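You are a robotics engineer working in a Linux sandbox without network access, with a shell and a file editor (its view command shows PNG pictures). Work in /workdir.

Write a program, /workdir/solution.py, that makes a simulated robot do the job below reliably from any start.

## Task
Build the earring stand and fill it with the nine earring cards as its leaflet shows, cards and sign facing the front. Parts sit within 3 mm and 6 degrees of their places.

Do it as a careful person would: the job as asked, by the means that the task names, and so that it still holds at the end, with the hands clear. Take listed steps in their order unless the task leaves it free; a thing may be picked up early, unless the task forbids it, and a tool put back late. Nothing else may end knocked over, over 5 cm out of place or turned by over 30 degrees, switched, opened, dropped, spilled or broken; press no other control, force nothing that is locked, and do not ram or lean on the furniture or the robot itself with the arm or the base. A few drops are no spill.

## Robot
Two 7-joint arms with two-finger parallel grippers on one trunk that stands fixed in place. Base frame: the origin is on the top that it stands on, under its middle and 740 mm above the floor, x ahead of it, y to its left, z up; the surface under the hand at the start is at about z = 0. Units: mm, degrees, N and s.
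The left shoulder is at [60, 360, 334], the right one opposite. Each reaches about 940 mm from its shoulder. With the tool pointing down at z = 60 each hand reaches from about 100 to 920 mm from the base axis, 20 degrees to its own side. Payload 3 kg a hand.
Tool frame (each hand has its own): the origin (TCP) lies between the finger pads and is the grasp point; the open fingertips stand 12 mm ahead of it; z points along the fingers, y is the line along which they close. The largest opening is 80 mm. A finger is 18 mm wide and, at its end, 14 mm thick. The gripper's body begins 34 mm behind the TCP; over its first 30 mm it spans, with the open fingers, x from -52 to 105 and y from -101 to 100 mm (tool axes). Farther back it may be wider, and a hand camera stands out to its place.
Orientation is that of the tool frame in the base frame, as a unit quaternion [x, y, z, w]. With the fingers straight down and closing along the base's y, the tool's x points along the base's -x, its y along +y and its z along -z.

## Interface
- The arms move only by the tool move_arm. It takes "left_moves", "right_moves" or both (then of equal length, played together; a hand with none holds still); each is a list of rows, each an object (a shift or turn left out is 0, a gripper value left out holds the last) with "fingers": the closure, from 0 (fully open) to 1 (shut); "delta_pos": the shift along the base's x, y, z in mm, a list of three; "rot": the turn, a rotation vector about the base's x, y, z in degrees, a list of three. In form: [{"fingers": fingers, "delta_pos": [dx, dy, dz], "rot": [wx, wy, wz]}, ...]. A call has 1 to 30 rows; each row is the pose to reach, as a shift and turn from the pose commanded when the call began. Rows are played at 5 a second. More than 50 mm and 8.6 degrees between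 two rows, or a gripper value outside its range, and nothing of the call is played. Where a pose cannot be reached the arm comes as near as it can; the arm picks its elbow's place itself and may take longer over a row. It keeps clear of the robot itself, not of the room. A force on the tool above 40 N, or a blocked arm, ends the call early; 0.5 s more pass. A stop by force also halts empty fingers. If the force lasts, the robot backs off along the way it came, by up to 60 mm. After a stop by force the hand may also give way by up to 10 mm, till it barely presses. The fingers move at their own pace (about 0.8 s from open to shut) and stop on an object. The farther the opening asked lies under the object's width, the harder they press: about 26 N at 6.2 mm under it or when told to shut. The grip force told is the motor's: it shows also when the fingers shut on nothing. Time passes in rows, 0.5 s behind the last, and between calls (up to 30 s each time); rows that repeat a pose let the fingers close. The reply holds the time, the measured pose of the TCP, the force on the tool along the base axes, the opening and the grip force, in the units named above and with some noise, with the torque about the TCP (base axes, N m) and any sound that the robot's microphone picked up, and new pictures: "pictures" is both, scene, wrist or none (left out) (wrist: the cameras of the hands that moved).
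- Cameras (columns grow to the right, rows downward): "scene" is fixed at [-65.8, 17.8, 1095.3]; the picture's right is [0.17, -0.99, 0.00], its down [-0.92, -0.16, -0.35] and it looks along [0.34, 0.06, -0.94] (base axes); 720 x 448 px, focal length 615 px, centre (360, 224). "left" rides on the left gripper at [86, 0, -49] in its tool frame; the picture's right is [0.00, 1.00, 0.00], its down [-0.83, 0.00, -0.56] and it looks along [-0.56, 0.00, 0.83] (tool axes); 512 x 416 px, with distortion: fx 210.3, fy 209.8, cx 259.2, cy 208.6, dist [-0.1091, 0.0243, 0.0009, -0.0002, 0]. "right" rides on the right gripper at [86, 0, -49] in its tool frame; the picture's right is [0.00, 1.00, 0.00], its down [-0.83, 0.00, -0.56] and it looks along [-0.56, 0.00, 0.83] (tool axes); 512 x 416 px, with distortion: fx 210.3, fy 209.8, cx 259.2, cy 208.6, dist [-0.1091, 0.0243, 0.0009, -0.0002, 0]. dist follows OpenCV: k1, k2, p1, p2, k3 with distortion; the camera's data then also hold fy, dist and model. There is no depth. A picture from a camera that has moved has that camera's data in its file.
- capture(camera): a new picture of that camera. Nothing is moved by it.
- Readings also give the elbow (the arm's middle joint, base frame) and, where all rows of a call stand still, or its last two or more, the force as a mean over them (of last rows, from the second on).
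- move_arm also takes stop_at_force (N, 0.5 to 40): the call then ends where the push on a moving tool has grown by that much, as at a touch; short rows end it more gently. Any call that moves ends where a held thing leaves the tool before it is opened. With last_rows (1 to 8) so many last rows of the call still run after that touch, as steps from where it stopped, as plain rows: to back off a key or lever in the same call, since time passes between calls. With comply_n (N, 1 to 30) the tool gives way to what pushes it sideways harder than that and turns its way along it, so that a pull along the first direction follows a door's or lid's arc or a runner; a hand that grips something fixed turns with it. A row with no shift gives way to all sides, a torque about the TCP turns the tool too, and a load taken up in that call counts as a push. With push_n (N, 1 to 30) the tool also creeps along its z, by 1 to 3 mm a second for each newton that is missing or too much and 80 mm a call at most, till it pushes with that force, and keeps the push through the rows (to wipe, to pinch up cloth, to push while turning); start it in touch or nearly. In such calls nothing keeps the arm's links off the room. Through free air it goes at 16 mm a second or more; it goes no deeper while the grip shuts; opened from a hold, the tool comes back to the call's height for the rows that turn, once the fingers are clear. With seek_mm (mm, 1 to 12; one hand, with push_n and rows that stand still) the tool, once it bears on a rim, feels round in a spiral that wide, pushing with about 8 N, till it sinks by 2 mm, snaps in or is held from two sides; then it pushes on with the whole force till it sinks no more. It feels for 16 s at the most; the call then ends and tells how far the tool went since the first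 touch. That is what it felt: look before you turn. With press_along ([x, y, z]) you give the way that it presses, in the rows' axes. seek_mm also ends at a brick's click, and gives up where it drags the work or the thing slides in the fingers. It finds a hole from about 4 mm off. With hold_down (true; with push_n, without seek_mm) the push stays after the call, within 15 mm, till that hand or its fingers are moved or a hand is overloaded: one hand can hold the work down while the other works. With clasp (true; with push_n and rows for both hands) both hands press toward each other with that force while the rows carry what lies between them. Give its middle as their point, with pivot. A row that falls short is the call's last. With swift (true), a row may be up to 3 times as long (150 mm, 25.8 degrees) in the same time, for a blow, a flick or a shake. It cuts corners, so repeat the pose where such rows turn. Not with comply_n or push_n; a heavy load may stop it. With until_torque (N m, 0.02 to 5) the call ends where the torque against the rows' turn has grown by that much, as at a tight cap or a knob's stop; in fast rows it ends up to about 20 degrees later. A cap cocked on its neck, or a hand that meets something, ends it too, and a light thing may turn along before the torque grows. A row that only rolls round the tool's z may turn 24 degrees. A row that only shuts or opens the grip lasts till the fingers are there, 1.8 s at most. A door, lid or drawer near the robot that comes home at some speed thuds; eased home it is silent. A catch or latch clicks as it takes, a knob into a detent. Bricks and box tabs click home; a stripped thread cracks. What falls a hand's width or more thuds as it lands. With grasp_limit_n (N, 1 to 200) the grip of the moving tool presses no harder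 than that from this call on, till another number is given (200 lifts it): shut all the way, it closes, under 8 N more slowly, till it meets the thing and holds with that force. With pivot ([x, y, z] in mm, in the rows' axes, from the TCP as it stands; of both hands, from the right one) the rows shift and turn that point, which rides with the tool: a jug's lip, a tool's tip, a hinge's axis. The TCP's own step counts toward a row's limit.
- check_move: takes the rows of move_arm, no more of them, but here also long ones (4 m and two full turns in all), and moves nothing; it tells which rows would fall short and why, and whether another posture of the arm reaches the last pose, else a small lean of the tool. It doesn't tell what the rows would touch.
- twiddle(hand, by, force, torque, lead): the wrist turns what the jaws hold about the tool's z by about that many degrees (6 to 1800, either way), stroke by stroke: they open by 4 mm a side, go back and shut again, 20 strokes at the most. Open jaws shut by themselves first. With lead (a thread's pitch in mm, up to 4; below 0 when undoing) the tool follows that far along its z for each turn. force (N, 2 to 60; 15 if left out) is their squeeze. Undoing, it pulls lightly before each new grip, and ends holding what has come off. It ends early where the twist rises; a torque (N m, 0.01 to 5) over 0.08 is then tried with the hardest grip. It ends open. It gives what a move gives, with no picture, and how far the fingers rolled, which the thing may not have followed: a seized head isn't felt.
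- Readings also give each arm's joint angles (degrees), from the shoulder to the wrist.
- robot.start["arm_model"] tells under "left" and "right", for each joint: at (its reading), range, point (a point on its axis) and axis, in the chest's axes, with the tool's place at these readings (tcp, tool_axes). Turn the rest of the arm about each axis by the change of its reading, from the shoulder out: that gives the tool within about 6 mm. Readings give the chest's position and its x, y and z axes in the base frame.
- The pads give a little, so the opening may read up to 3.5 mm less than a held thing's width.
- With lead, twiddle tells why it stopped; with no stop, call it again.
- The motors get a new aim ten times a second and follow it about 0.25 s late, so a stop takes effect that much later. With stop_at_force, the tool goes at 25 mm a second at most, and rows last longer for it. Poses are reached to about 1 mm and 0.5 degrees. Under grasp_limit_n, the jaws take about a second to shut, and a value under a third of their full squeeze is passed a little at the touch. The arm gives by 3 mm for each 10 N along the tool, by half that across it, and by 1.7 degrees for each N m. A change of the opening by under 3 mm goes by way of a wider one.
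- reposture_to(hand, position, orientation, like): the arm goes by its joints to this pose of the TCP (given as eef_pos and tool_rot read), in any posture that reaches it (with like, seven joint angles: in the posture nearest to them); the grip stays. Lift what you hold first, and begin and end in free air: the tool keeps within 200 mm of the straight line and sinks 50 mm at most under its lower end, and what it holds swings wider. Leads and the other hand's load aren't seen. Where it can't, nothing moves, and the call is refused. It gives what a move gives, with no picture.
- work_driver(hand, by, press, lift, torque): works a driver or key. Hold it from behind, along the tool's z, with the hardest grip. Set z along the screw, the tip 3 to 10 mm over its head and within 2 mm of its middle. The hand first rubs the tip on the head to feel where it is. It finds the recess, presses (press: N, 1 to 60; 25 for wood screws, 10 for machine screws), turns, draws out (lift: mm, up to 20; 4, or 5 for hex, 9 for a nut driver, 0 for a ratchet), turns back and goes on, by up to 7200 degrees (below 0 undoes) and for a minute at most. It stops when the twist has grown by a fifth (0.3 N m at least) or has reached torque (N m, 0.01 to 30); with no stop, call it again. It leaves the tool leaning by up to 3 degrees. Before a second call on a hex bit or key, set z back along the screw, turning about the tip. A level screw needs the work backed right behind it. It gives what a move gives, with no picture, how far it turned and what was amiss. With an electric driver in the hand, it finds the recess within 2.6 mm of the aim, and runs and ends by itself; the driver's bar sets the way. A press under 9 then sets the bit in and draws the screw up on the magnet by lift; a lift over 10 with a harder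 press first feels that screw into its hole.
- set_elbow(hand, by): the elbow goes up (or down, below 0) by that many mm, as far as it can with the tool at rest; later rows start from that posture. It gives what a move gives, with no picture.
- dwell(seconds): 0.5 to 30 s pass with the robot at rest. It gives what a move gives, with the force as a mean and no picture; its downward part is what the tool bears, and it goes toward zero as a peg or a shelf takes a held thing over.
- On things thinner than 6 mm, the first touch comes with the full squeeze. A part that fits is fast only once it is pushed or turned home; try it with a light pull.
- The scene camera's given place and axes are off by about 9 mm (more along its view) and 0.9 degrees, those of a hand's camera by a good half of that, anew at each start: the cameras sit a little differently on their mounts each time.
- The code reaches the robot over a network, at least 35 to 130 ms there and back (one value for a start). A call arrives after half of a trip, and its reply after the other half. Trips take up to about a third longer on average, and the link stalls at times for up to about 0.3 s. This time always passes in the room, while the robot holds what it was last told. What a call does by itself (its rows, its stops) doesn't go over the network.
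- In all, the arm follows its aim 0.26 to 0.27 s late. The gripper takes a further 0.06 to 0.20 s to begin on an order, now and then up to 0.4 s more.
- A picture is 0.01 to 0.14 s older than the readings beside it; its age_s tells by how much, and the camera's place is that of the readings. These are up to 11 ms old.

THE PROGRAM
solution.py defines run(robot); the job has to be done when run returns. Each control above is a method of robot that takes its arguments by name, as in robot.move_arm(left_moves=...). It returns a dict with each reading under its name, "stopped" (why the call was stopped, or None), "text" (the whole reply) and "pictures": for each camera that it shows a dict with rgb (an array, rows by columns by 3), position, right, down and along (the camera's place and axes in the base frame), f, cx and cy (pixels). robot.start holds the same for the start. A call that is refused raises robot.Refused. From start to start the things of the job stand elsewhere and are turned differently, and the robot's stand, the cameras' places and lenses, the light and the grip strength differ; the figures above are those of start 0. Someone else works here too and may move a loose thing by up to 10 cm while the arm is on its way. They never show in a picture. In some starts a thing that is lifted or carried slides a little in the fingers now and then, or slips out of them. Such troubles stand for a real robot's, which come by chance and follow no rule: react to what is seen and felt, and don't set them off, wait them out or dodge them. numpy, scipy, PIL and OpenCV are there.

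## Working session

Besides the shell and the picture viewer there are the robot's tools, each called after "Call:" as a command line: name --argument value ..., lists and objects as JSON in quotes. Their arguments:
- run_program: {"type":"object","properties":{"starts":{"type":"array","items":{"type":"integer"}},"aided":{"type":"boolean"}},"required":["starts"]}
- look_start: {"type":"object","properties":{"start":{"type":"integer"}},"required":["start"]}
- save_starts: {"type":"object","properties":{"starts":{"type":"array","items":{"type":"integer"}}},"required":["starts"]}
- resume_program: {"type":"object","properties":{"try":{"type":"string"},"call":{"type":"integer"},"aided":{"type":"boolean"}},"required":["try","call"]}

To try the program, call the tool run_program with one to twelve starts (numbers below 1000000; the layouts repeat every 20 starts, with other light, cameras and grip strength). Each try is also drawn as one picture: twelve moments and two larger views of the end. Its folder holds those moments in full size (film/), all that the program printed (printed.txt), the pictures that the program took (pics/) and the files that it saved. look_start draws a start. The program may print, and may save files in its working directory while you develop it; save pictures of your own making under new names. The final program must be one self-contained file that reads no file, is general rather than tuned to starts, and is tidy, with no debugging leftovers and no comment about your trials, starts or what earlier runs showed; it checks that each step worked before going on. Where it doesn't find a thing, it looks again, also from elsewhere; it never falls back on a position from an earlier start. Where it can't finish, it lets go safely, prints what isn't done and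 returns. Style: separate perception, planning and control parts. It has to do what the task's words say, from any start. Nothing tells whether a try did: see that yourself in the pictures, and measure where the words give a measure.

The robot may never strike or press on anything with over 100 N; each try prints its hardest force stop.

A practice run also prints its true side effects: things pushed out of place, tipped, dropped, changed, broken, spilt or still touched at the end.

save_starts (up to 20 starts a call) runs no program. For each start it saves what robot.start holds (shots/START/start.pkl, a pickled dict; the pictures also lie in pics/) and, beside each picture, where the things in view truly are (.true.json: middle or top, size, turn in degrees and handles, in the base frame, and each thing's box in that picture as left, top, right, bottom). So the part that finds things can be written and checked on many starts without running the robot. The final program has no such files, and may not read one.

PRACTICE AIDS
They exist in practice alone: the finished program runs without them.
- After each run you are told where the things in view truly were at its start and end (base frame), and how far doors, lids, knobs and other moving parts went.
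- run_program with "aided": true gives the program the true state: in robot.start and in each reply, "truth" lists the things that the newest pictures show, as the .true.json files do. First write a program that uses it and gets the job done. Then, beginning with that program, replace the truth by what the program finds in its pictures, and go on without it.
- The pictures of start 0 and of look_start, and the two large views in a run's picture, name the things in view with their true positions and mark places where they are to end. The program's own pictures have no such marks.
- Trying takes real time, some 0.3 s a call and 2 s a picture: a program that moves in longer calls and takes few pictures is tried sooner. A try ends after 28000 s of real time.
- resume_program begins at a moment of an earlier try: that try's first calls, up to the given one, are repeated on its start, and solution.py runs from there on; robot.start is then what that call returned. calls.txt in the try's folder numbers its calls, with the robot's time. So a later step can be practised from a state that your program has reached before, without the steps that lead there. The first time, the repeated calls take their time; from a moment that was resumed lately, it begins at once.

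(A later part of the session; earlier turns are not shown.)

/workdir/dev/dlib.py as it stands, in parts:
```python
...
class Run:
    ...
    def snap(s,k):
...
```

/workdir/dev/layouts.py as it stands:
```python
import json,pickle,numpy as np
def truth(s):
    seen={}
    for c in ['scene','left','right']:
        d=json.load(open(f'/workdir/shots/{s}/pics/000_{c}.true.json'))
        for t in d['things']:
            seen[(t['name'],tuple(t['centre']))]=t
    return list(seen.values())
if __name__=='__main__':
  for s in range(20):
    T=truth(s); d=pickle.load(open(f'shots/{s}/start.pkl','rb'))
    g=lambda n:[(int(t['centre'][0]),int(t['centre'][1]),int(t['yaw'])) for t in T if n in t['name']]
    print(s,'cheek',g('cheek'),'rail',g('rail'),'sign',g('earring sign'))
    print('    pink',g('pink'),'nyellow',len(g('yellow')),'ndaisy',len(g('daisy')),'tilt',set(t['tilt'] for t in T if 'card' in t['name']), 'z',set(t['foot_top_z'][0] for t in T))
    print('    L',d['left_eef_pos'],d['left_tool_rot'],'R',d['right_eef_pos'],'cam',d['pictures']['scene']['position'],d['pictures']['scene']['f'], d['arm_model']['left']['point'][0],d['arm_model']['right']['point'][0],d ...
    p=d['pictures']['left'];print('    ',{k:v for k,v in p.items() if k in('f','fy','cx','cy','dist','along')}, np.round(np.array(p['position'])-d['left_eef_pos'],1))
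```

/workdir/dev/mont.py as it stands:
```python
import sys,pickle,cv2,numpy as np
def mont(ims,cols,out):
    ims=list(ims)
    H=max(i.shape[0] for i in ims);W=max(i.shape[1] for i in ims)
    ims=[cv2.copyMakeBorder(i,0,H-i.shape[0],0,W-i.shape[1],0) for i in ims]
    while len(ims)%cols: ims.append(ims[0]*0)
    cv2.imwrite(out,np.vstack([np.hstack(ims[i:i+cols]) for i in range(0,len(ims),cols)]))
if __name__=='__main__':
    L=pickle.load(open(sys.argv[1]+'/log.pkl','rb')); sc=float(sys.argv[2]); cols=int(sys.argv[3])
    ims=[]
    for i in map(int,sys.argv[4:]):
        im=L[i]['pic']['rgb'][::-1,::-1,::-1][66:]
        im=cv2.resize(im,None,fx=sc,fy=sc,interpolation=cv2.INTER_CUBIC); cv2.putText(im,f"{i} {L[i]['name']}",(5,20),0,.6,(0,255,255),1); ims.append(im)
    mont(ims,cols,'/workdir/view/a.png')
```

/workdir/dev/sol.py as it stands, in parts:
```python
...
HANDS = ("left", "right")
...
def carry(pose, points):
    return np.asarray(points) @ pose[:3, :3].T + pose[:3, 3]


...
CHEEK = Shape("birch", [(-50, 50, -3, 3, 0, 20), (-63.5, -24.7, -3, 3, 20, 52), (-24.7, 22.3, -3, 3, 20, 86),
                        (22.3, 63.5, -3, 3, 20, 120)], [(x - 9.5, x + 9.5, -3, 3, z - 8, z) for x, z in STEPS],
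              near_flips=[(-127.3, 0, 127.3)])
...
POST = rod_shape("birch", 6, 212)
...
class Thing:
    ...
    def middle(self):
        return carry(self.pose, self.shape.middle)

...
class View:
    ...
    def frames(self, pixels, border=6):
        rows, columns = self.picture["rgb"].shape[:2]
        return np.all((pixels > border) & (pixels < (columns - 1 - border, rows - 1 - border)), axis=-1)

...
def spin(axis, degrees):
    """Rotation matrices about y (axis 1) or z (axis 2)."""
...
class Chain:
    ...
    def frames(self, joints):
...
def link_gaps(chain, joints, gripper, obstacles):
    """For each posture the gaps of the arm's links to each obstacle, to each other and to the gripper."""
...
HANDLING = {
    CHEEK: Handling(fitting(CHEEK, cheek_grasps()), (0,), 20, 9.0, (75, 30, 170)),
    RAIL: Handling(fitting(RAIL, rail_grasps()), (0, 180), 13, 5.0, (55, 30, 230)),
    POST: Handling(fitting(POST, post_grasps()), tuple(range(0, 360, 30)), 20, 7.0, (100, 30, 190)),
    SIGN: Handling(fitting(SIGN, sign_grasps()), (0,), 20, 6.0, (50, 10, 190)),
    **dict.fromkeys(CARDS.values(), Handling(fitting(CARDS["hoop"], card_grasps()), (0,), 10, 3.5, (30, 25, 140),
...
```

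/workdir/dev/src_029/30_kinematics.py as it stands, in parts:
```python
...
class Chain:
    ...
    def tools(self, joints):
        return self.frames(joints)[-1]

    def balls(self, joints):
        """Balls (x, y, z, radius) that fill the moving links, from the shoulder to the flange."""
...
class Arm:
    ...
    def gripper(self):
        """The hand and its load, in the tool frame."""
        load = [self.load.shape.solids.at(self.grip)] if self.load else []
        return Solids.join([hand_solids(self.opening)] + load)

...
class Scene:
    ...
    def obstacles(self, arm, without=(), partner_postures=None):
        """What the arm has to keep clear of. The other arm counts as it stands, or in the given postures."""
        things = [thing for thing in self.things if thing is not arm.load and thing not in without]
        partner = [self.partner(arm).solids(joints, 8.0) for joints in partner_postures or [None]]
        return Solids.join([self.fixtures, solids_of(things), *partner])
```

```bash
cd /workdir && cat dev/src/30_kinematics.py; dev/py - <<'E'
from dlib import *
r=Run('32_62'); sc,_,_=r.snap(7)
for c in r.d['calls'][236:262]:
    if c['k'] in('capture','dwell'): continue
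    h='right'; a=sc.arms[h]; j=np.array(c['after'][h]); print(c['n'],c['k'][:4],c['kw'].get('hand',[k for k in c['kw'] if 'moves' in k]),j.round(),np.round(c['kw'].get('like',0)),a.chain.tools(j)[0][:3,3].round())
c=r.d['calls'][241]
for h in HANDS:
    a=sc.arms[h]; a.joints=np.array(c['after'][h]); a.tool=a.chain.tools(a.joints)[0]; print(h,a.joints,a.tool); print(a.chain.balls(a.joints[None])[0].round().tolist())
a=sc.arms['right']; print(np.sort(link_gaps(a.chain,a.joints[None],a.gripper(),sc.obstacles(a))[0])[:6],link_gaps(a.chain,a.joints[None],a.gripper(),sc.obstacles(a))[0].argsort()[:6])
E
```

```text
# ======================================================================================================
# Planning
# ======================================================================================================

UPPER_ARM = np.array([82.5, 0.0, 316.0])
FOREARM = np.array([-82.5, 0.0, 384.0])
WRIST_OFFSET = 88.0
TOOL_LENGTH = 207.0
# The arms keep out of postures that reach round the mast, lean far back or bend the hand back onto the forearm.
WORKING_RANGE = np.array([(-115, 115), (-60, 180), (-130, 130), (0, 180), (-125, 125), (-22, 180), (-360, 360)], float)
PARKED = np.array([0.0, -45, 0, 95, 0, 110, -30])
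SHOWING = np.array([42.0, -15, 0, 105, 0, 90, 42])


def spin(axis, degrees):
    """Rotation matrices about y (axis 1) or z (axis 2)."""
    cos, sin = np.cos(np.radians(degrees)), np.sin(np.radians(degrees))
    i, j = (axis + 1) % 3, (axis + 2) % 3
    matrices = np.zeros((len(degrees), 3, 3))
    matrices[:, axis, axis] = 1
    matrices[:, i, i], matrices[:, i, j], matrices[:, j, i], matrices[:, j, j] = cos, -sin, sin, cos
    return matrices


class Chain:
    """The kinematics of one arm, in terms of its joint readings."""

    def __init__(self, model, chest):
        self.shoulder = np.add(model["point"][0], chest)
        self.signs = np.array([np.sign(model["axis"][0][2]), 1.0] * 4)[:7]
        self.low, self.high = np.clip(np.transpose(model["range"]), *WORKING_RANGE.T)

    def frames(self, joints):
        q = np.reshape(joints, (-1, 7)) * self.signs
        first = spin(2, q[:, 0])
        upper = first @ spin(1, q[:, 1]) @ spin(2, q[:, 2])
        fore = upper @ spin(1, q[:, 3])
        last = fore @ spin(2, q[:, 4]) @ spin(1, q[:, 5])
        elbow = self.shoulder + upper @ UPPER_ARM
        wrist = elbow + fore @ FOREARM
        tool = np.tile(np.eye(4), (len(q), 1, 1))
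        tool[:, :3, :3] = last @ spin(2, q[:, 6])
        tool[:, :3, 3] = wrist + last @ (-WRIST_OFFSET, 0, TOOL_LENGTH)
        return first, upper, fore, last, elbow, wrist, tool

    def tools(self, joints):
        return self.frames(joints)[-1]

    def balls(self, joints):
        """Balls (x, y, z, radius) that fill the moving links, from the shoulder to the flange."""
        first, upper, fore, last, elbow, wrist, _ = self.frames(joints)
        aside = self.signs[0] * Y
        balls = [(self.shoulder + y * first @ aside + z * upper @ Z, 58) for y, z in
                 ((-76, 0), (-25, 0), (25, 0), (76, 0), (30, 65), (0, 125), (0, 180), (0, 240))]
        balls += [(elbow + upper @ ((-40, 0, -40) + 35 * aside), 55), (elbow + fore @ ((-40, 0, 40) - 35 * aside), 55)]
        balls += [(elbow + y * upper @ aside, 55) for y in (-58, 0, 58)]
        balls += [(wrist + y * last @ aside - z * fore @ Z, r) for y, z, r in
                  ((0, 305, 58), (0, 230, 58), (45, 180, 42), (78, 130, 32), (90, 75, 34), (82, 0, 52), (15, 0, 54))]
        balls += [(wrist + last @ (-WRIST_OFFSET, 0, z), r) for z, r in ((-35, 49), (15, 49), (70, 52))]
        return np.stack([np.c_[middle, np.full(len(middle), radius)] for middle, radius in balls], 1)

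    def are_alike(self, joints, others):
        return length(np.diff(self.balls([joints, others]), axis=0)).max() < 40

    def foot(self):
        """Balls that fill the column under the shoulder, with the room that the robot keeps round it."""
        return np.array([(*self.shoulder[:2], z, radius) for z, radius in ((15, 105), (75, 96), (115, 92), (220, 58), (270, 66))])

    def postures(self, tool):
        """All the postures that reach the pose, for a fine row of angles of the last joint."""
        q7 = np.arange(self.low[6], self.high[6], 2.0) * self.signs[6]
        last = tool[:3, :3] @ spin(2, -q7)
        reach = tool[:3, 3] - last @ (-WRIST_OFFSET, 0, TOOL_LENGTH) - self.shoulder
        a, b = np.linalg.norm(UPPER_ARM), np.linalg.norm(FOREARM)
        with np.errstate(invalid="ignore"):
            q4 = np.degrees(np.arccos((dot(reach, reach) - a * a - b * b) / (2 * a * b))
                            + np.arcsin(UPPER_ARM[0] / a) - np.arcsin(FOREARM[0] / b))
            in_fore = spin(1, -q4) @ UPPER_ARM + FOREARM
            in_last = np.einsum("nij,ni->nj", last, reach)
            swing = np.degrees(np.arccos(in_fore[:, 2] / np.hypot(in_last[:, 0], in_last[:, 2])))
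        found = []
        for side in (1, -1):
            q6 = side * swing - np.degrees(np.arctan2(in_last[:, 0], in_last[:, 2]))
            rolled = np.einsum("nij,nj->ni", spin(1, q6), in_last) * np.sign(in_fore[:, :1])
            q5 = -np.degrees(np.arctan2(rolled[:, 1], rolled[:, 0]))
            upper = last @ spin(1, -q6) @ spin(2, -q5) @ spin(1, -q4)
            for lean in (1, -1):
                q1 = np.degrees(np.arctan2(lean * upper[:, 1, 2], lean * upper[:, 0, 2]))
                q2 = lean * np.degrees(np.arccos(np.clip(upper[:, 2, 2], -1, 1)))
                q3 = np.degrees(np.arctan2(lean * upper[:, 2, 1], -lean * upper[:, 2, 0]))
                found.append(np.stack([q1, q2, q3, q4, q5, q6, q7], 1) * self.signs)
        found = np.concatenate(found)
        return found[np.all((found > self.low + 1) & (found < self.high - 1), axis=1)]

    def strain(self, joints):
        """How awkward postures are: near the joints' ends, stretched out, or with the elbow far back or aside."""
        room = np.minimum(joints - self.low, self.high - joints)
        room[:, 3] = np.minimum(room[:, 3], (joints[:, 3] - 35) / 4)
        return (4 * np.sum(np.maximum(1 - room / (20, 20, 20, 10, 20, 12, 20), 0) ** 2, axis=1)
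                + (joints[:, 2] / 80) ** 2 + (joints[:, 4] / 90) ** 2 + ((joints[:, 6] + 45) / 300) ** 2)


@dataclass(eq=False)
class Arm:
    """What is known of one arm. `aim` is the commanded pose, `grip` the pose of the load in the tool frame."""
    hand: str
    chain: Chain
    mount: np.ndarray = field(default_factory=GIVEN_MOUNT.copy)
    tool: np.ndarray = None
    aim: np.ndarray = None
    joints: np.ndarray = None
    opening: float = WIDEST
    force: np.ndarray = None
    load: Thing = None
    grip: np.ndarray = None
    grasp: "Grasp" = None

    @property
    def side(self):
        return np.sign(self.chain.shoulder[1])

    @property
    def held(self):
        """The grasp as the load now lies in it."""
        slid = max(apart(self.grasp.pose, inverse(self.grip))) > 2.5
        return replace(self.grasp, pose=inverse(self.grip)) if slid else self.grasp

    def gripper(self):
        """The hand and its load, in the tool frame."""
        load = [self.load.shape.solids.at(self.grip)] if self.load else []
        return Solids.join([hand_solids(self.opening)] + load)

    def solids(self, joints=None, margin=0.0):
        """The arm as it stands or in a given posture, with a margin round its links."""
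        tool = self.tool if joints is None else self.chain.tools(joints)
        links = np.r_[self.chain.foot(), self.chain.balls(self.joints if joints is None else joints)[0]]
        return Solids.join([Solids.balls(links).grown(margin), hand_solids(self.opening).at(tool)])


@dataclass
class Scene:
    arms: dict
    fixtures: Solids = None
    things: list = field(default_factory=list)

    def partner(self, arm):
        return self.arms[OTHER[arm.hand]]

    def loaded_arm(self):
        return next((arm for arm in self.arms.values() if arm.load), None)

    def group(self, thing):
        """The thing's carrier with all that it carries."""
        carrier = thing.carrier or thing
        return [carrier] + [other for other in self.things if other.carrier is carrier]

    def obstacles(self, arm, without=(), partner_postures=None):
        """What the arm has to keep clear of. The other arm counts as it stands, or in the given postures."""
        things = [thing for thing in self.things if thing is not arm.load and thing not in without]
        partner = [self.partner(arm).solids(joints, 8.0) for joints in partner_postures or [None]]
        return Solids.join([self.fixtures, solids_of(things), *partner])
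237 move ['left_moves'] [  1. -45.  -0.  95.  -0. 110. -30.] 0 [ 290. -360.  761.]
238 repo right [ 14. -14.  22.  96.   4.  92. -10.] [ 14. -14.  21.  96.   4.  92. -10.] [436. -55. 590.]
239 repo right [27. 16. 43. 97.  8. 74.  9.] [26. 16. 43. 97.  8. 74.  9.] [267. 215. 371.]
240 repo right [36. 36. 38. 92. 13. 39.  5.] [36. 35. 37. 92. 13. 39.  5.] [309. 351. 286.]
241 repo right [46. 54. 32. 86. 16.  3.  2.] [46. 54. 31. 86. 18.  3.  1.] [344. 414. 169.]
246 move ['left_moves'] [46. 54. 32. 86. 16.  3.  2.] 0 [345. 414. 167.]
247 move ['left_moves'] [46. 54. 32. 86. 16.  3.  2.] 0 [345. 414. 167.]
248 move ['left_moves'] [46. 54. 32. 86. 16.  3.  2.] 0 [345. 414. 167.]
249 move ['left_moves'] [46. 54. 32. 86. 16.  3.  2.] 0 [345. 414. 167.]
250 move ['left_moves'] [46. 54. 32. 86. 16.  3.  2.] 0 [345. 414. 167.]
251 move ['left_moves'] [46. 54. 32. 86. 16.  3.  2.] 0 [345. 414. 167.]
255 repo left [46. 54. 32. 86. 16.  3.  2.] [  -8.   -7.   -9.  130.  -10.   78. -153.] [345. 414. 167.]
256 repo left [46. 54. 32. 86. 16.  3.  2.] [  -5.  -20.   -6.  118.   -6.   89. -112.] [345. 414. 167.]
257 repo left [46. 54. 32. 86. 16.  3.  2.] [ -3. -32.  -3. 107.  -3.  99. -71.] [345. 414. 167.]
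258 repo left [46. 54. 32. 86. 16.  3.  2.] [  0. -45.   0.  95.   0. 110. -30.] [345. 414. 167.]
259 move ['right_moves'] [46. 54. 32. 86. 16.  3.  2.] 0 [344. 414. 168.]
260 repo right [54. 34. 21. 88. -4. 37. 39.] [54. 34. 21. 88. -4. 37. 40.] [297. 376. 283.]
261 repo right [ 61.  13.  11.  90. -24.  71.  77.] [ 62.  13.  10.  90. -24.  72.  77.] [336. 239. 435.]
262 repo right [ 58.  27.  18. 108. -22.  45.  85.] [ 57.  27.  18. 108. -22.  45.  85.] [250. 251. 171.]
left [ -10.     5.6  -12.   141.5  -12.8   68.1 -193.3] [[  0.8    0.01  -0.6  367.34]
 [  0.01  -1.    -0.   525.87]
 [ -0.6   -0.    -0.8  146.4 ]
 [  0.     0.     0.     1.  ]]
[[47.0, 435.0, 334.0, 58.0], [56.0, 385.0, 334.0, 58.0], [64.0, 335.0, 334.0, 58.0], [73.0, 285.0, 334.0, 58.0], [71.0, 331.0, 398.0, 58.0], [72.0, 362.0, 458.0, 58.0], [77.0, 363.0, 513.0, 58.0], [83.0, 364.0, 573.0, 58.0], [139.0, 348.0, 604.0, 55.0], [205.0, 449.0, 629.0, 55.0], [145.0, 450.0, 642.0, 55.0], [166.0, 396.0, 640.0, 55.0], [188.0, 342.0, 639.0, 55.0], [270.0, 438.0, 619.0, 58.0], [308.0, 455.0, 556.0, 58.0], [341.0, 422.0, 508.0, 42.0], [373.0, 401.0, 461.0, 32.0], [402.0, 401.0, 414.0, 34.0], [438.0, 426.0, 352.0, 52.0], [426.0, 491.0, 361.0, 54.0], [512.0, 526.0, 340.0, 49.0], [482.0, 526.0, 300.0, 49.0], [449.0, 526.0, 256.0, 52.0]]
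right [45.7 54.3 32.2 86.  15.9  2.9  2.2] [[ -0.8   -0.61  -0.04 344.74]
 [ -0.43   0.52   0.74 413.59]
 [ -0.43   0.61  -0.67 167.44]
 [  0.     0.     0.     1.  ]]
[[114.0, -413.0, 334.0, 58.0], [78.0, -378.0, 334.0, 58.0], [42.0, -343.0, 334.0, 58.0], [6.0, -307.0, 334.0, 58.0], [75.0, -301.0, 372.0, 58.0], [131.0, -287.0, 407.0, 58.0], [162.0, -255.0, 439.0, 58.0], [196.0, -221.0, 474.0, 58.0], [186.0, -156.0, 481.0, 55.0], [288.0, -78.0, 446.0, 55.0], [284.0, -138.0, 436.0, 55.0], [236.0, -117.0, 462.0, 55.0], [188.0, -95.0, 487.0, 55.0], [283.0, -13.0, 463.0, 58.0], [284.0, 45.0, 414.0, 58.0], [255.0, 105.0, 408.0, 42.0], [234.0, 160.0, 396.0, 32.0], [227.0, 208.0, 367.0, 34.0], [232.0, 262.0, 314.0, 52.0], [275.0, 228.0, 275.0, 54.0], [353.0, 234.0, 329.0, 49.0], [352.0, 271.0, 296.0, 49.0], [350.0, 312.0, 259.0, 52.0]]
[16.26 17.13 18.58 29.12 43.92 48.32] [36 35 31 34 72 33]
```

```bash
cd /workdir && dev/py - <<'E'
from dlib import *
r=Run('32_62'); sc,_,_=r.snap(7)
c=r.d['calls'][241]
a=sc.arms['right']; 
for j in (c['after']['right'],r.d['calls'][240]['kw']['like']):
  first,upper,fore,last,elbow,wrist,tool=a.chain.frames(np.array(j))
  print('aside sign',a.chain.signs[0],wrist)
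  for t in sc.things:
    if t.shape in(POST,CHEEK):
        top=carry(t.pose,t.shape.high*Z); print(t.name,top.round(),'last',((top-wrist[0])@last[0]).round(),'fore',((top-wrist[0])@fore[0]@spin(2,[j[4]*a.chain.signs[4]])[0]).round())
print([(t.name,t.middle.round().tolist(),t.shape.size.round().tolist()) for t in sc.things if t.shape not in HANDLING])
o=sc.obstacles(a); print(vars(o).keys()); print([np.asarray(v)[[36,35,31,34]] for v in vars(o).values()][0::2])
E
grep -c leant runs/0[23]*/dbg.txt | grep -v ":0"
```

```text
aside sign 1.0 [[284.31 220.58 265.88]]
cheek [219. 249. 126.] last [101. -26. 117.] fore [107. -26. 112.]
cheek [459.  46. 524.] last [-174.  -46. -308.] fore [-189.  -46. -299.]
post [318. 256. 218.] last [-20. -32.  57.] fore [-17. -32.  58.]
post [321. 212. 218.] last [ -3. -56.  24.] fore [ -2. -56.  25.]
aside sign 1.0 [[282.49 220.29 261.56]]
cheek [219. 249. 126.] last [ 96. -26. 116.] fore [102. -26. 110.]
cheek [459.  46. 524.] last [-175.  -43. -313.] fore [-192.  -43. -303.]
post [318. 256. 218.] last [-25. -30.  54.] fore [-22. -30.  56.]
post [321. 212. 218.] last [ -8. -54.  22.] fore [ -7. -54.  22.]
[('base', [329.0, 430.0, 13.0], [170, 230, 26]), ('leaflet', [667.0, -250.0, 104.0], [152, 454, 315]), ('leaflet', [646.0, 687.0, 104.0], [152, 454, 315]), ('parts block', [244.0, 229.0, 13.0], [190, 80, 26]), ('card block', [227.0, 701.0, 9.0], [123.0, 189.0, 17.0])]
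dict_keys(['middle', 'axes', 'half', 'radius'])
[array([[321.34, 212.21, 112.  ],
       [318.37, 256.11, 112.  ],
       [392.86,  45.94, 435.44],
       [394.43,  45.76, 509.18]]), array([[  6. ,   6. , 106. ],
       [  6. ,   6. , 106. ],
       [ 50. ,   3. ,  10. ],
       [ 20.6,   3. ,  50. ]])]
runs/032_start62/dbg.txt:16
```

```bash
cd /workdir && for d in runs/02[4-9]* runs/03*; do awk -v d=$d '/== sign/{f=1} f&&/ glide /{g=$0} f&&/FETCH/{e=$6" "$8$9$10" "$11$12$13" "$15} f&&/LOWER True/{print substr(d,6), e, g; n=1} f&&n&&/ sign \[/{print "      ",$0; n=0}' $d/dbg.txt; done | sed 's/togo.*off/off/; s/agree.*//; s/ fit[0-9]* sign \[[0-9, ]*\]//' | paste - - | cut -c1-210
```

```text
024_start40 ] grasp[0.0. 27.][0.0. w22  glide 611 l TOUCH off [0.25 -0.58 0. ] [0. 0. 0.] F [0.0, 0.4, 0.8] w 21.7	        [-0.11 -1.12 0.74 0.04 -0.48 -0.06] 
024_start43 ] grasp[0.0. 27.][0.0. w22  glide 639 l TOUCH off [0.57 -0.47 0. ] [0. 0. 0.] F [0.5, 0.6, 0.4] w 21.8	        [0.43 -0.53 0.22 0.01 -0.26 -0.08] 
024_start57 ] grasp[0.0. 27.][0.0. w22  glide 704 r off [0.46 0.63 1.95] [0.01 0. -0.08] F [-0.1, -0.4, 4.2] w 21.8	        [0.6 -0.13 0.41 -0.02 -0.18 -0.03] 
026_start44 ] grasp[0.0. 27.][0.0. w22  glide 644 r off [-0.08 0.16 1.94] [0.2 -0.21 -0.08] F [0.0, -0.3, 4.6] w 21.7	        [0.51 0.37 0.54 0.02 -0.11 0.02] 
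027_start41 ] grasp[0.0. 27.][0.-0.28 w22  glide 606 r TOUCH off [0.04 0.93 0. ] [0. -0. 0.] F [-0.6, -0.4, 0.2] w 21.8	        [-0.09 1.35 0.5 0.01 -0.46 -0.2 ] 
027_start42 ] grasp[0.0. 27.][0.0. w22  glide 812 l off [-0.18 0.33 1.84] [-0.03 -0.12 -0.13] F [1.0, 0.2, 3.6] w 21.9	        [-0.06 -0.46 0.08 -0.09 -0.01 -0.15] 
027_start45 ] grasp[0.0. 27.][0.0. w22  glide 743 r TOUCH off [0.18 0.82 -0. ] [-0. 0. 0.] F [0.1, 0.6, 0.6] w 21.9	        [0.21 0.62 0.64 0.03 0.02 -0.03] 
027_start46 ] grasp[0.-20. 27.][0.0. w22  glide 847 l off [-0.41 -1.14 1.93] [0.1 -0.34 -0.03] F [0.6, 0.3, 2.4] w 21.8	        [0.42 -0.29 0.41 -0.06 -0.45 -0.04] 
027_start49 ] grasp[0.0. 27.][0.0.36 w22  glide 696 r TOUCH off [0.32 -0.33 0. ] [0. -0. 0.] F [-0.6, -0.1, 0.7] w 21.7	        [-0.04 -0.32 0.38 -0.09 -0.02 0.1 ] 
027_start51 ] grasp[0.0. 27.][0.0. w22  glide 810 r off [0.41 0.06 1.99] [0.06 0.16 -0.07] F [0.2, 0.9, 5.1] w 21.8	        [0.22 0.27 0.38 0.01 0.2 -0.02] 
027_start53 ] grasp[0.0. 27.][0.0. w22  glide 589 r off [0.16 0.51 1.84] [0.23 -0.22 -0.26] F [0.0, -0.6, 2.8] w 22.0	        [0.43 0.55 0.48 0.12 0.16 0.16] 
027_start54 ] grasp[0.0. 27.][0.0. w22  glide 704 l off [0.51 -0.03 2.2 ] [-0.06 0. -0.08] F [-0.6, 0.2, 4.1] w 21.9	        [-0.01 -0.48 0.21 -0.1 0.11 -0.12] 
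027_start55 ] grasp[0.0. 27.][0.0.28 w22  glide 765 l TOUCH off [0.15 -0.06 0. ] [0. -0. 0.] F [0.7, 0.7, 0.6] w 22.0	        [-0.06 -0.56 0.21 -0.13 -0.33 0.28] 
029_start53 ] grasp[0.0. 27.][0.0. w22  glide 862 l off [0.09 0.34 1.38] [0.04 0.11 -0.02] F [0.6, -0.2, 2.5] w 21.9	        [0.12 -0.12 -0.06 0.01 -0.01 -0.01] 
030_start56 ] grasp[0.0. 27.][0.0.14 w22  glide 1197 l TOUCH off [0.52 0.03 -0. ] [0. 0. 0.] F [0.8, 0.0, 1.1] w 22.3	        [0.35 -0.9 0.41 0.06 -0.26 -0.12] 
030_start59 ] grasp[0.0. 27.][0.0. w22  glide 1122 r off [0. -0.69 2.06] [0.16 0. 0.09] F [-0.2, 0.2, 2.7] w 21.7	        [0.26 0.63 0.45 0.06 0.11 0.12] 
031_start48 ] grasp[0.0. 27.][0.0. w22  glide 1134 r off [0.86 0.5 2.05] [-0.03 0.04 0.18] F [0.2, 0.5, 4.3] w 21.6	        [-0.35 0.3 0.07 -0.03 -0.54 -0. ] 
031_start52 ] grasp[0.20. 27.][0.0. w22  glide 1437 l off [0.14 0.55 1.39] [0.01 -0.19 0.03] F [0.1, 0.1, 3.4] w 21.8	        [0.2 -0. -0.21 -0.05 -0.16 0.05] 
032_start60 ] grasp[0.0. 27.][0.0. w22  glide 935 l off [0.79 0. 1.56] [-0.06 -0.27 0.06] F [-0.1, -0.2, 3.2] w 21.8	        [2.13 0. 0.16 -0.18 1.49 0.03] 
032_start62 ] grasp[0.0. 27.][0.0. w22  glide 1243 l off [0.41 -0.41 1.61] [-0.01 -0.15 -0.01] F [0.3, 0.2, 1.7] w 21.7	        [0.06 -0.25 0.05 -0.18 -0.44 0.04] 
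032_start63 ] grasp[0.0. 27.][0.0. w22  glide 854 l off [1.33 -0.69 2.25] [-0.06 -0.16 0.15] F [0.7, 0.5, 4.7] w 21.9	        [0.01 -0.34 0.19 -0.01 -0.56 0.06] 
032_start64 ] grasp[0.0. 27.][0.0. w22  glide 876 l off [0.07 -0.53 1.69] [-0.04 -0.27 0.13] F [0.2, 0.5, 4.8] w 21.5	        [0.1 0.05 0.14 -0.04 -0.13 0.14] 
032_start65 ] grasp[0.0. 27.][0.0. w22  glide 1154 r off [0.15 0.34 1.79] [0.2 -0.21 0.19] F [0.5, -1.0, 4.3] w 21.5	        [0.08 0.35 0.05 0.09 0.01 0.18] 
032_start66 ] grasp[0.-20. 27.][0.0. w22  glide 936 l off [0.83 -0.19 1.78] [-0.03 -0.18 -0.05] F [0.6, 0.1, 5.0] w 22.0	        [0.7 0.31 0.3 -0.03 -0.13 -0.08] 
032_start67 ] grasp[0.0. 27.][0.0. w22  glide 828 r off [1.17 0.07 1.61] [0.05 -0.14 -0.17] F [0.5, -0.7, 4.2] w 21.9	        [0.9 -0.17 0.16 0.02 -0.06 -0.05] 
032_start68 ] grasp[0.0. 27.][0.0. w22  glide 1151 r off [0.45 -0.02 1.45] [0.09 0.01 0.17] F [-1.3, 0.1, 2.8] w 21.5	        [6.61 -0.4 -0.09 0.05 1.41 0.21] 
032_start68 right [0.0.27.] [0.0.-1.] r0  glide 1218 r TOUCH off [0.08 0.49 0. ] [0. 0. -0.] F [0.3, 0.2, 0.6] w 22.1	        [0.07 0.16 -0.27 0.03 -0.59 0.14] 
032_start69 ] grasp[0.0. 27.][0.0.28 w22  glide 950 l off [0.63 -0.21 1.65] [-0.13 0.08 0.22] F [0.0, -0.4, 2.7] w 22.1	        [0.42 -0.72 0.11 -0.3 0.16 0.14] awk: fatal: cannot open file `runs/028_start41/dbg.txt' for reading: No such file or directory
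```

```bash
cd /workdir && cat dev/src/50_survey.py; cat dev/ed.py
```

```text
# ======================================================================================================
# The job
# ======================================================================================================

# Until the table has been seen, the arms keep out of where the tallest parts and the leaflets could be.
UNSEEN = Solids.boxes([(190, 900, -1000, 1000, 0, 225), (550, 900, -1000, 1000, 0, 285)])
KIT = {BASE: 1, HOLDER: 1, RACK: 1, RAIL: 3, SIGN: 1}
WIDER = (0, 1, 3, 8, 8)
OVERVIEW = 410, (560, 170)
ALL_ROUND = ((0, 85), (50, 50), (-50, 50), (180, 55))


class Survey:
    """Finds the kit, the leaflets and how the cameras sit on the hands, and finds things again that have moved."""

    def __init__(self, driver):
        self.driver, self.scene, self.views, self.vouched = driver, driver.scene, [], None
        self.mounts = [arm.mount for arm in self.scene.arms.values()]
        self.other_angles = itertools.cycle(((0, 0), (40, -8), (-40, -15)))

    def take(self, sights_of):
        """Each arm in turn takes the pictures that sights_of(arm) wishes for."""
        views = []
        for arm in sorted(self.scene.arms.values(), key=lambda arm: -length(arm.joints - PARKED)):
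            self.driver.make_way_for(arm)
            views += [self.driver.clear_look(arm) for sight in sights_of(arm) if self.driver.aim_camera(arm, [sight])]
        self.views += views
        return views

    def overview(self, x, ys):
        return self.take(lambda arm: [Sight((x, y * arm.side, 0), 0, 90, 440, swing=10, roll_cost=2) for y in ys])

    def circle(self, base, wishes):
        def sights(arm):
            ahead = base.middle - arm.chain.shoulder
            azimuth = np.degrees(np.arctan2(ahead[1], ahead[0]))
            return [Sight(carry(base.pose, BASE.corners[1::2] + 2 * Z), azimuth + swung, dip, distance, 20, roll, 4)
                    for swung, dip, distance, roll in wishes]
        return self.take(sights)

    def missing(self, shape):
        return KIT[shape] - sum(thing.shape is shape for thing in self.scene.things)

    def find_all(self, shapes):
        """Finds the things of these shapes, looking from further places while one is missing."""
        builders = {BASE: base_at, HOLDER: holder_at, RACK: lambda pose: rack_at(pose, self.views),
                    RAIL: lambda pose: [Thing("rail", RAIL, pose)], SIGN: lambda pose: [Thing("sign", SIGN, pose)]}
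        for x, ys in ((0, ()), (300, (700, 370, 40)), (520, (650, 330, 10))):
            if ys:
                self.overview(x, ys)
            chart = Chart(self.views)
            for shape in shapes:
                spots = chart.spots(shape)
                for _ in range(self.missing(shape)):
                    yaws = (0, 180) if shape is HOLDER else (0,)
                    self.scene.things += find(builders[shape], spots, self.views, self.scene.things, yaws)
            if not any(map(self.missing, shapes)):
                return
        raise Trouble("a part of the kit was not found")

    def looks_at(self, point, distance, directions, subjects):
        """Yields a picture of the point from each direction (azimuth and dip), by the hand that gets there best."""
        for direction in directions:
            sight = Sight(point, *direction, distance)
            costs = {arm: cost_of(next(viewpoints(self.scene, arm, sight, subjects, [PARKED]), [np.inf])) + 9 * bool(arm.load)
                     for arm in self.scene.arms.values()}
            for arm in sorted(costs, key=costs.get):
                self.driver.make_way_for(arm)
                if self.driver.aim_camera(arm, [sight], subjects):
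                    yield self.driver.clear_look(arm)
                    break

    def is_in_place(self, thing, views):
        """Finds the thing's group again. Tells whether that took no further pictures and it is where it was.
        If further pictures show it where it was after all, they vouch for it the next time."""
        group, before = self.scene.group(thing), thing.pose
        vouched, self.vouched = self.vouched is thing, None
        freedom = Freedom(group, shift(*group[0].middle[:2]), on_table(3, 1.5))
        if locate(freedom, views, self.scene.things, widenings=WIDER) > FOUND or vouched:
            return max(apart(before, thing.pose)) < 5
        self.find_moved(thing)
        self.vouched = thing if max(apart(before, thing.pose)) < 5 else None
        return False

    def find_moved(self, thing):
        """Finds the group of a thing that has been moved on the table."""
        group = self.scene.group(thing)
        carrier, others = group[0], [other for other in self.scene.things if other not in group]
        attitude = turn(z=-heading(carrier.pose)) @ shift(*-carrier.pose[:3, 3]) @ carrier.pose

        def build(pose):
            return [replace(member, pose=pose @ inverse(carrier.pose) @ member.pose) for member in group]

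        views = []
        for view in self.looks_at(carrier.middle, 350, ALL_ROUND, self.scene.things):
            views.append(view)
            chart = Chart(views, carrier.middle[:2] - 280, carrier.middle[:2] + 280)
            spots = (min(spot, spun(spot, 180), key=lambda pose: apart(pose, carrier.pose)[1])
                     for spot in chart.spots(carrier.shape, attitude))
            found = find(build, spots, views, others)
            if found:
                for member, copy in zip(group, found):
                    member.pose = copy.pose
                return
        if carrier.shape not in HANDLING:
            raise Trouble(f"the {carrier.name} is not to be found")
        self.find_fallen(thing)

    def find_fallen(self, part, guesses=()):
        """Finds a part that may lie or lean anyhow. A pose is believed once pictures from nearby bear it out."""
        things, views, before = self.scene.things, [], part.pose
        others = [thing for thing in things if thing is not part]
        for distance in (240, 420):
            views += self.looks_at(part.middle, distance, np.add(ALL_ROUND, next(self.other_angles)), things)
            chart = Chart(views, part.middle[:2] - 1.2 * distance, part.middle[:2] + 1.2 * distance)
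            poses = itertools.chain([part.pose, *guesses], likely_poses(part, chart, others, self.scene.fixtures))
            for part.pose in views and best_fits(part, poses, views, things)[:3]:
                near = list(self.looks_at(part.middle, 130 + part.shape.size.max() / 3, ALL_ROUND[:3], [part]))
                if locate(anyhow(part), near + views[-4:], things, widenings=(0, 1)) > FOUND:
                    settle_flip(part, near + views, things, margin=0.1)
                    return
            part.pose = before
        raise Trouble(f"the {part.name} is not to be found")

    def look_over(self, without):
        """Finds all the loose things of the kit again but one."""
        views = self.overview(*OVERVIEW)
        for thing in self.scene.things:
            if not thing.carrier and thing is not without and thing.shape is not LEAFLET:
                self.is_in_place(thing, best_views(views, thing.corners))

    def read_sign(self, sign):
        """Looks at the sign's sides until it is clear which one is lettered."""
        directions = [(heading(sign.pose) + azimuth, 45) for azimuth in (0, 180, 35, 145)]
        views = []
        for view in self.looks_at(carry(sign.pose, SIGN.inner[:12]), 190, directions, [sign]):
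            if self.is_in_place(sign, [view]):
                views.append(view)
            if settle_flip(sign, views, self.scene.things, margin=0.02, upright=True) > 0.2:
                return

    def run(self):
        scene = self.scene
        first = [self.driver.view_in(self.driver.robot.start, arm) for arm in scene.arms.values()]
        scene.fixtures = Solids.join([fixtures(Chart(first).far_edge() - 15), UNSEEN])
        self.overview(*OVERVIEW)
        self.find_all([BASE])
        base = scene.things[0]
        self.circle(base, ((0, 80, 340, 90), (0, 75, 340, 270), (0, 65, 420, 0)))
        for _ in range(2):
            calibrate(base, self.views, self.mounts)
        chart = Chart(self.views)
        scene.things += chart.leaflets()
        self.find_all([HOLDER, RACK, RAIL, SIGN])
        known = Solids.join([solids_of(scene.things), *(Solids.balls(arm.chain.foot()) for arm in scene.arms.values())])
        scene.fixtures = Solids.join([fixtures(chart.far_edge() - 5), chart.clutter(known)])
        self.circle(base, ((-40, 45, 200, 180), (0, 75, 170, 90), (40, 45, 200, 180)))
        calibrate(base, self.views, self.mounts)
        self.read_sign(next(thing for thing in scene.things if thing.shape is SIGN))
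        return base
def sub(f,*pairs):
    import glob
    f,=glob.glob('/workdir/dev/src/'+f+'*'); s=open(f).read()
    for a,b in zip(pairs[::2],pairs[1::2]):
        assert s.count(a)==1,(f,s.count(a),a); s=s.replace(a,b)
    open(f,'w').write(s)
```

```bash
cd /workdir && for d in runs/02[4-79]* runs/03*; do awk -v d=$d '/^== /{p=$2" "$3} /FEEL/{n++} /LOWER/{if(n>1||n&&$2=="True")print substr(d,6),p,n,$2,$4; n=0} /TROUBLE/{n=0}' $d/dbg.txt; done | paste - - - | cut -c1-160; echo; grep -h "TOUCH" runs/03[12]*/dbg.txt | sed 's/.*off \[//; s/\].*//' | awk '{print int(sqrt($1*$1+$2*$2+$3*$3)*4)/4}' | sort -n | uniq -c | paste -s; grep -h "LOWER False" runs/03[12]*/dbg.txt | paste -s
```

```text
026_start44 right card 2 False 2.0	027_start42 left cheek 3 True 0.5	027_start42 left card 1 True 0.6
027_start45 middle card 2 False 4.2	027_start45 middle card 2 False 3.3	027_start45 middle card 2 False 2.8
027_start45 middle card 2 False 1.6	027_start46 bottom rail 1 True 0.6	027_start51 right card 3 False 3.3
027_start51 right card 1 True 1.1	027_start55 left card 2 False 2.7	027_start55 left card 2 False 1.5
029_start52 middle card 2 True 1.4	030_start58 left cheek 1 True 0.5	030_start58 right post 2 False 16.9
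030_start58 right post 2 False 18.8	030_start58 right post 3 False 16.5	030_start58 right post 3 False 18.5
031_start52 middle card 2 False 2.2	031_start52 middle card 1 True 0.8	032_start62 left card 1 True 0.9
032_start63 right post 2 False 19.5	032_start65 left card 3 True 0.4	

     27 0	     68 0.25	     76 0.5	     42 0.75	     23 1	      3 1.25	      2 1.5	      1 1.75	      1 3	      1 5	      1 7.5
 LOWER False h 17.5	 LOWER False h 2.2	 LOWER False h 3.4	 LOWER False h 18.0	 LOWER False h 8.0	 LOWER False h 19.5	 LOWER False h 18.6	 LOWER False h 5.8	 LOWER False h 18.5	 LOWER False h 17.8	 LOWER False h 17.3	 LOWER False h 2.9	 LOWER False h 18.8	 LOWER False h 17.2	 LOWER False h 18.3	 LOWER False h 18.8
```

```bash
cd /workdir && for d in runs/03[12]*; do awk -v d=$d '/^== /{p=$2" "$3" "$6} /FETCH/{e=$6$7" "$8$9$10" "$11$12$13$14} / glide /{g0=g;g=$0} /meanF/{m=$0} /FEEL/{f=f" "$0} /LOWER/{if($2=="False"){print substr(d,6),p,$4,e,m,f; print "    ",g0; print "    ",g}; m="";f=""}' $d/dbg.txt; done | sed 's/ w [0-9.]*$//' | cut -c1-170
```

```text
031_start48 right post t 17.5 ]left grasp[0.0. 196.][0.0.-1.]    FEEL [0. 0. -0.]
      glide 1070 l togo [0.14 -0.52 0.03] off [-0.14 0.52 -0.03] [-0.12 0.02 -0.05] F [0.5, -0.7, 0.6]
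      glide 1071 l TOUCH togo [-0.26 0.48 -19.27] off [0.26 -0.48 0. ] [0. 0. 0.] F [-0.6, 0.9, -0.2]
031_start52 middle card middle 2.2 5.] leftgrasp[0. 0.67.][0.-0.36  meanF l [-0.22 0.2 3.07]   FEEL [-0.72 0.7 0. ]  FEEL [-0. 0. 0.]
      glide 652 l TOUCH togo [-0.66 -0.35 -4.22] off [-0.03 0.78 0.09] [0. 0. -0.] F [-0.2, 0.2, 1.4]
      glide 657 l TOUCH togo [-0.56 -0.36 -3.62] off [0.03 0.69 0.06] [-0. -0. -0.] F [0.2, -0.1, 1.2]
031_start52 middle card middle 3.4 5.] leftgrasp[0. 0.67.][0.-0.36  meanF l [-0.22 -0.08 2.91]   FEEL [-0. -0. 0.]
      glide 669 l togo [-0.3 0.7 0.13] off [0.3 -0.7 -0.13] [0.24 0.23 -0.07] F [-0.2, 0.0, 1.6]
      glide 670 l TOUCH togo [-0.96 1.3 -4.56] off [0.18 -0.8 -0.12] [-0. -0. -0.] F [-0.2, 0.2, 0.7]
032_start60 right post t 18.0 ]right grasp[0.0. 196.][0.-0.21-0.98]    FEEL [0. 0. -0.]
      glide 869 r togo [0.14 0.89 0.06] off [-0.14 -0.89 -0.06] [-0.06 0.19 -0.14] F [0.1, 0.0, -0.2]
      glide 870 r TOUCH togo [-0.16 0.19 -18.74] off [0.16 -0.19 0. ] [0. -0. -0.] F [0.8, 0.3, 0.9]
032_start61 right card bottom 8.0 5.] rightgrasp[0. 0.67.][0.-0.28    FEEL [0. -0. 0.]
      glide 744 r togo [-0.52 -0.09 -0.1 ] off [0.52 0.09 0.1 ] [0.01 0.16 -0.12] F [0.7, -0.7, 0.3]
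      glide 745 r TOUCH togo [-0.49 1.2 -1.08] off [0.55 0.19 0.57] [-0. -0. 0.] F [0.1, -0.3, 0.8]
032_start63 right post t 19.5 ]right grasp[0.0. 196.][0.-0.21-0.98]  meanF r [-0.16 -0.57 2.65]   FEEL [-0.27 -0.96 0. ]  FEEL [-0. 0. -0.]
      glide 748 r TOUCH togo [-0.59 0.3 -19.82] off [0.59 -0.3 0. ] [0. -0. -0.] F [0.2, -1.5, 0.6]
      glide 753 r TOUCH togo [-0.18 -1.57 -19.92] off [0.18 1.57 -0. ] [-0. 0. -0.] F [1.8, 0.5, 0.4]
032_start65 left cheek t 18.6 ]left grasp[-14.0. 74.][0.140.-0.99]    FEEL [-0. -0. -0.]
      glide 158 l togo [0.07 -0.92 0.16] off [-0.07 0.92 -0.16] [0.13 -0.08 -0. ] F [-0.2, 0.0, -0.5]
      glide 159 l TOUCH togo [-0.23 0.38 -19.44] off [0.23 -0.38 -0. ] [0. -0. -0.] F [0.3, 0.1, -0.2]
032_start65 bottom rail t 5.8 ]right grasp[0.0. 17.5][0.0.-1.]  meanF r [-0.33 -0.04 2.82]   FEEL [-0. -0. 0.]
      glide 206 r togo [0.64 1.39 -0.65] off [-0.64 -1.39 0.65] [-0.36 0.02 0.08] F [0.0, -0.1, -0.8]
      glide 207 r TOUCH togo [-0.16 0.09 -6.75] off [0.16 -0.09 -0. ] [0. 0. -0.] F [0.0, -0.6, 1.2]
032_start65 left post t 18.5 ]left grasp[0.0. 196.][0.18-0.1-0.98]    FEEL [-0. 0. -0.]
      glide 1043 l togo [-0.42 0.33 0.15] off [0.42 -0.33 -0.15] [-0.13 -0.21 0.32] F [-0.9, 1.0, 0.3]
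      glide 1044 l TOUCH togo [0.18 0.63 -18.95] off [-0.18 -0.63 -0. ] [0. -0. -0.] F [0.6, -0.5, -1.3]
032_start65 left post t 17.8 ]left grasp[0.0. 196.][0.18-0.1-0.98]    FEEL [0. 0. -0.]
      glide 1055 l togo [0.13 0.25 0.53] off [-0.13 -0.25 -0.53] [0.02 0.19 -0.12] F [-0.3, 0.0, -0.6]
      glide 1056 l TOUCH togo [0.13 0.85 -19.17] off [-0.13 -0.85 -0. ] [-0. 0. 0.] F [1.1, 1.2, 0.1]
032_start68 right cheek t 17.3 ]left grasp[-14.0. 74.][0.140.-0.99]    FEEL [-0. 0. -0.]
      glide 108 l togo [-0.53 -0.46 0.53] off [0.53 0.46 -0.53] [-0.2 -0.2 0.17] F [0.6, 0.5, -0.3]
      glide 109 l TOUCH togo [-0.43 0.24 -19.07] off [0.43 -0.24 -0. ] [0. 0. -0.] F [-1.8, 0.8, 1.0]
032_start68 top rail t 2.9 ]right grasp[0.-74. 17.5][0.0.14-0.99]  meanF r [-0.24 0.16 3.1 ]   FEEL [-0. 0. 0.]
      glide 454 r togo [-0.53 1.27 -0.41] off [0.53 -1.27 0.41] [0.07 -0.17 -0.3 ] F [0.4, 0.1, -0.7]
      glide 455 r TOUCH togo [0.77 0.17 -2.81] off [-0.77 -0.17 0. ] [0. -0. -0.] F [0.4, 0.6, 0.6]
032_start68 left post t 18.8 ]left grasp[0.0. 196.][0.0.-1.]    FEEL [0. -0. -0.]
      glide 1006 l togo [-0.2 -0.73 0.22] off [0.2 0.73 -0.22] [-0.08 0.12 0.18] F [-0.3, 0.2, -0.7]
      glide 1007 l TOUCH togo [0.1 -0.33 -19.28] off [-0.1 0.33 -0. ] [-0. -0. -0.] F [0.3, 0.1, -0.7]
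032_start68 right post t 17.2 ]left grasp[0.0. 196.][0.0.-1.]    FEEL [0. 0. -0.]
      glide 1048 l togo [-1.22 -1.03 0.43] off [1.22 1.03 -0.43] [-0.03 0.03 -0.13] F [0.4, -0.5, 0.6]
      glide 1049 l TOUCH togo [-0.42 0.17 -19.07] off [0.42 -0.17 0. ] [0. 0. 0.] F [-0.4, 0.7, -0.6]
032_start69 left post t 18.3 ]left grasp[0.0. 196.][0.21-0.-0.98]    FEEL [-0. 0. -0.]
      glide 847 l togo [0.36 0.72 -0.07] off [-0.36 -0.72 0.07] [-0.1 0.07 -0.03] F [-0.3, 0.5, -0.2]
      glide 848 l TOUCH togo [-1.14 0.02 -19.17] off [1.14 -0.02 0. ] [-0. -0. -0.] F [-0.4, 0.7, 1.2]
032_start69 left post t 18.8 ]left grasp[0.0. 196.][0.21-0.-0.98]    FEEL [0. 0. 0.]
      glide 859 l togo [-0.97 0.01 -0.77] off [0.97 -0.01 0.77] [0.04 0.06 -0.02] F [-0.5, -1.0, 0.0]
      glide 860 l TOUCH togo [-1.07 0.21 -19.27] off [1.07 -0.21 0. ] [-0. -0. -0.] F [0.6, -1.0, 0.8]
```

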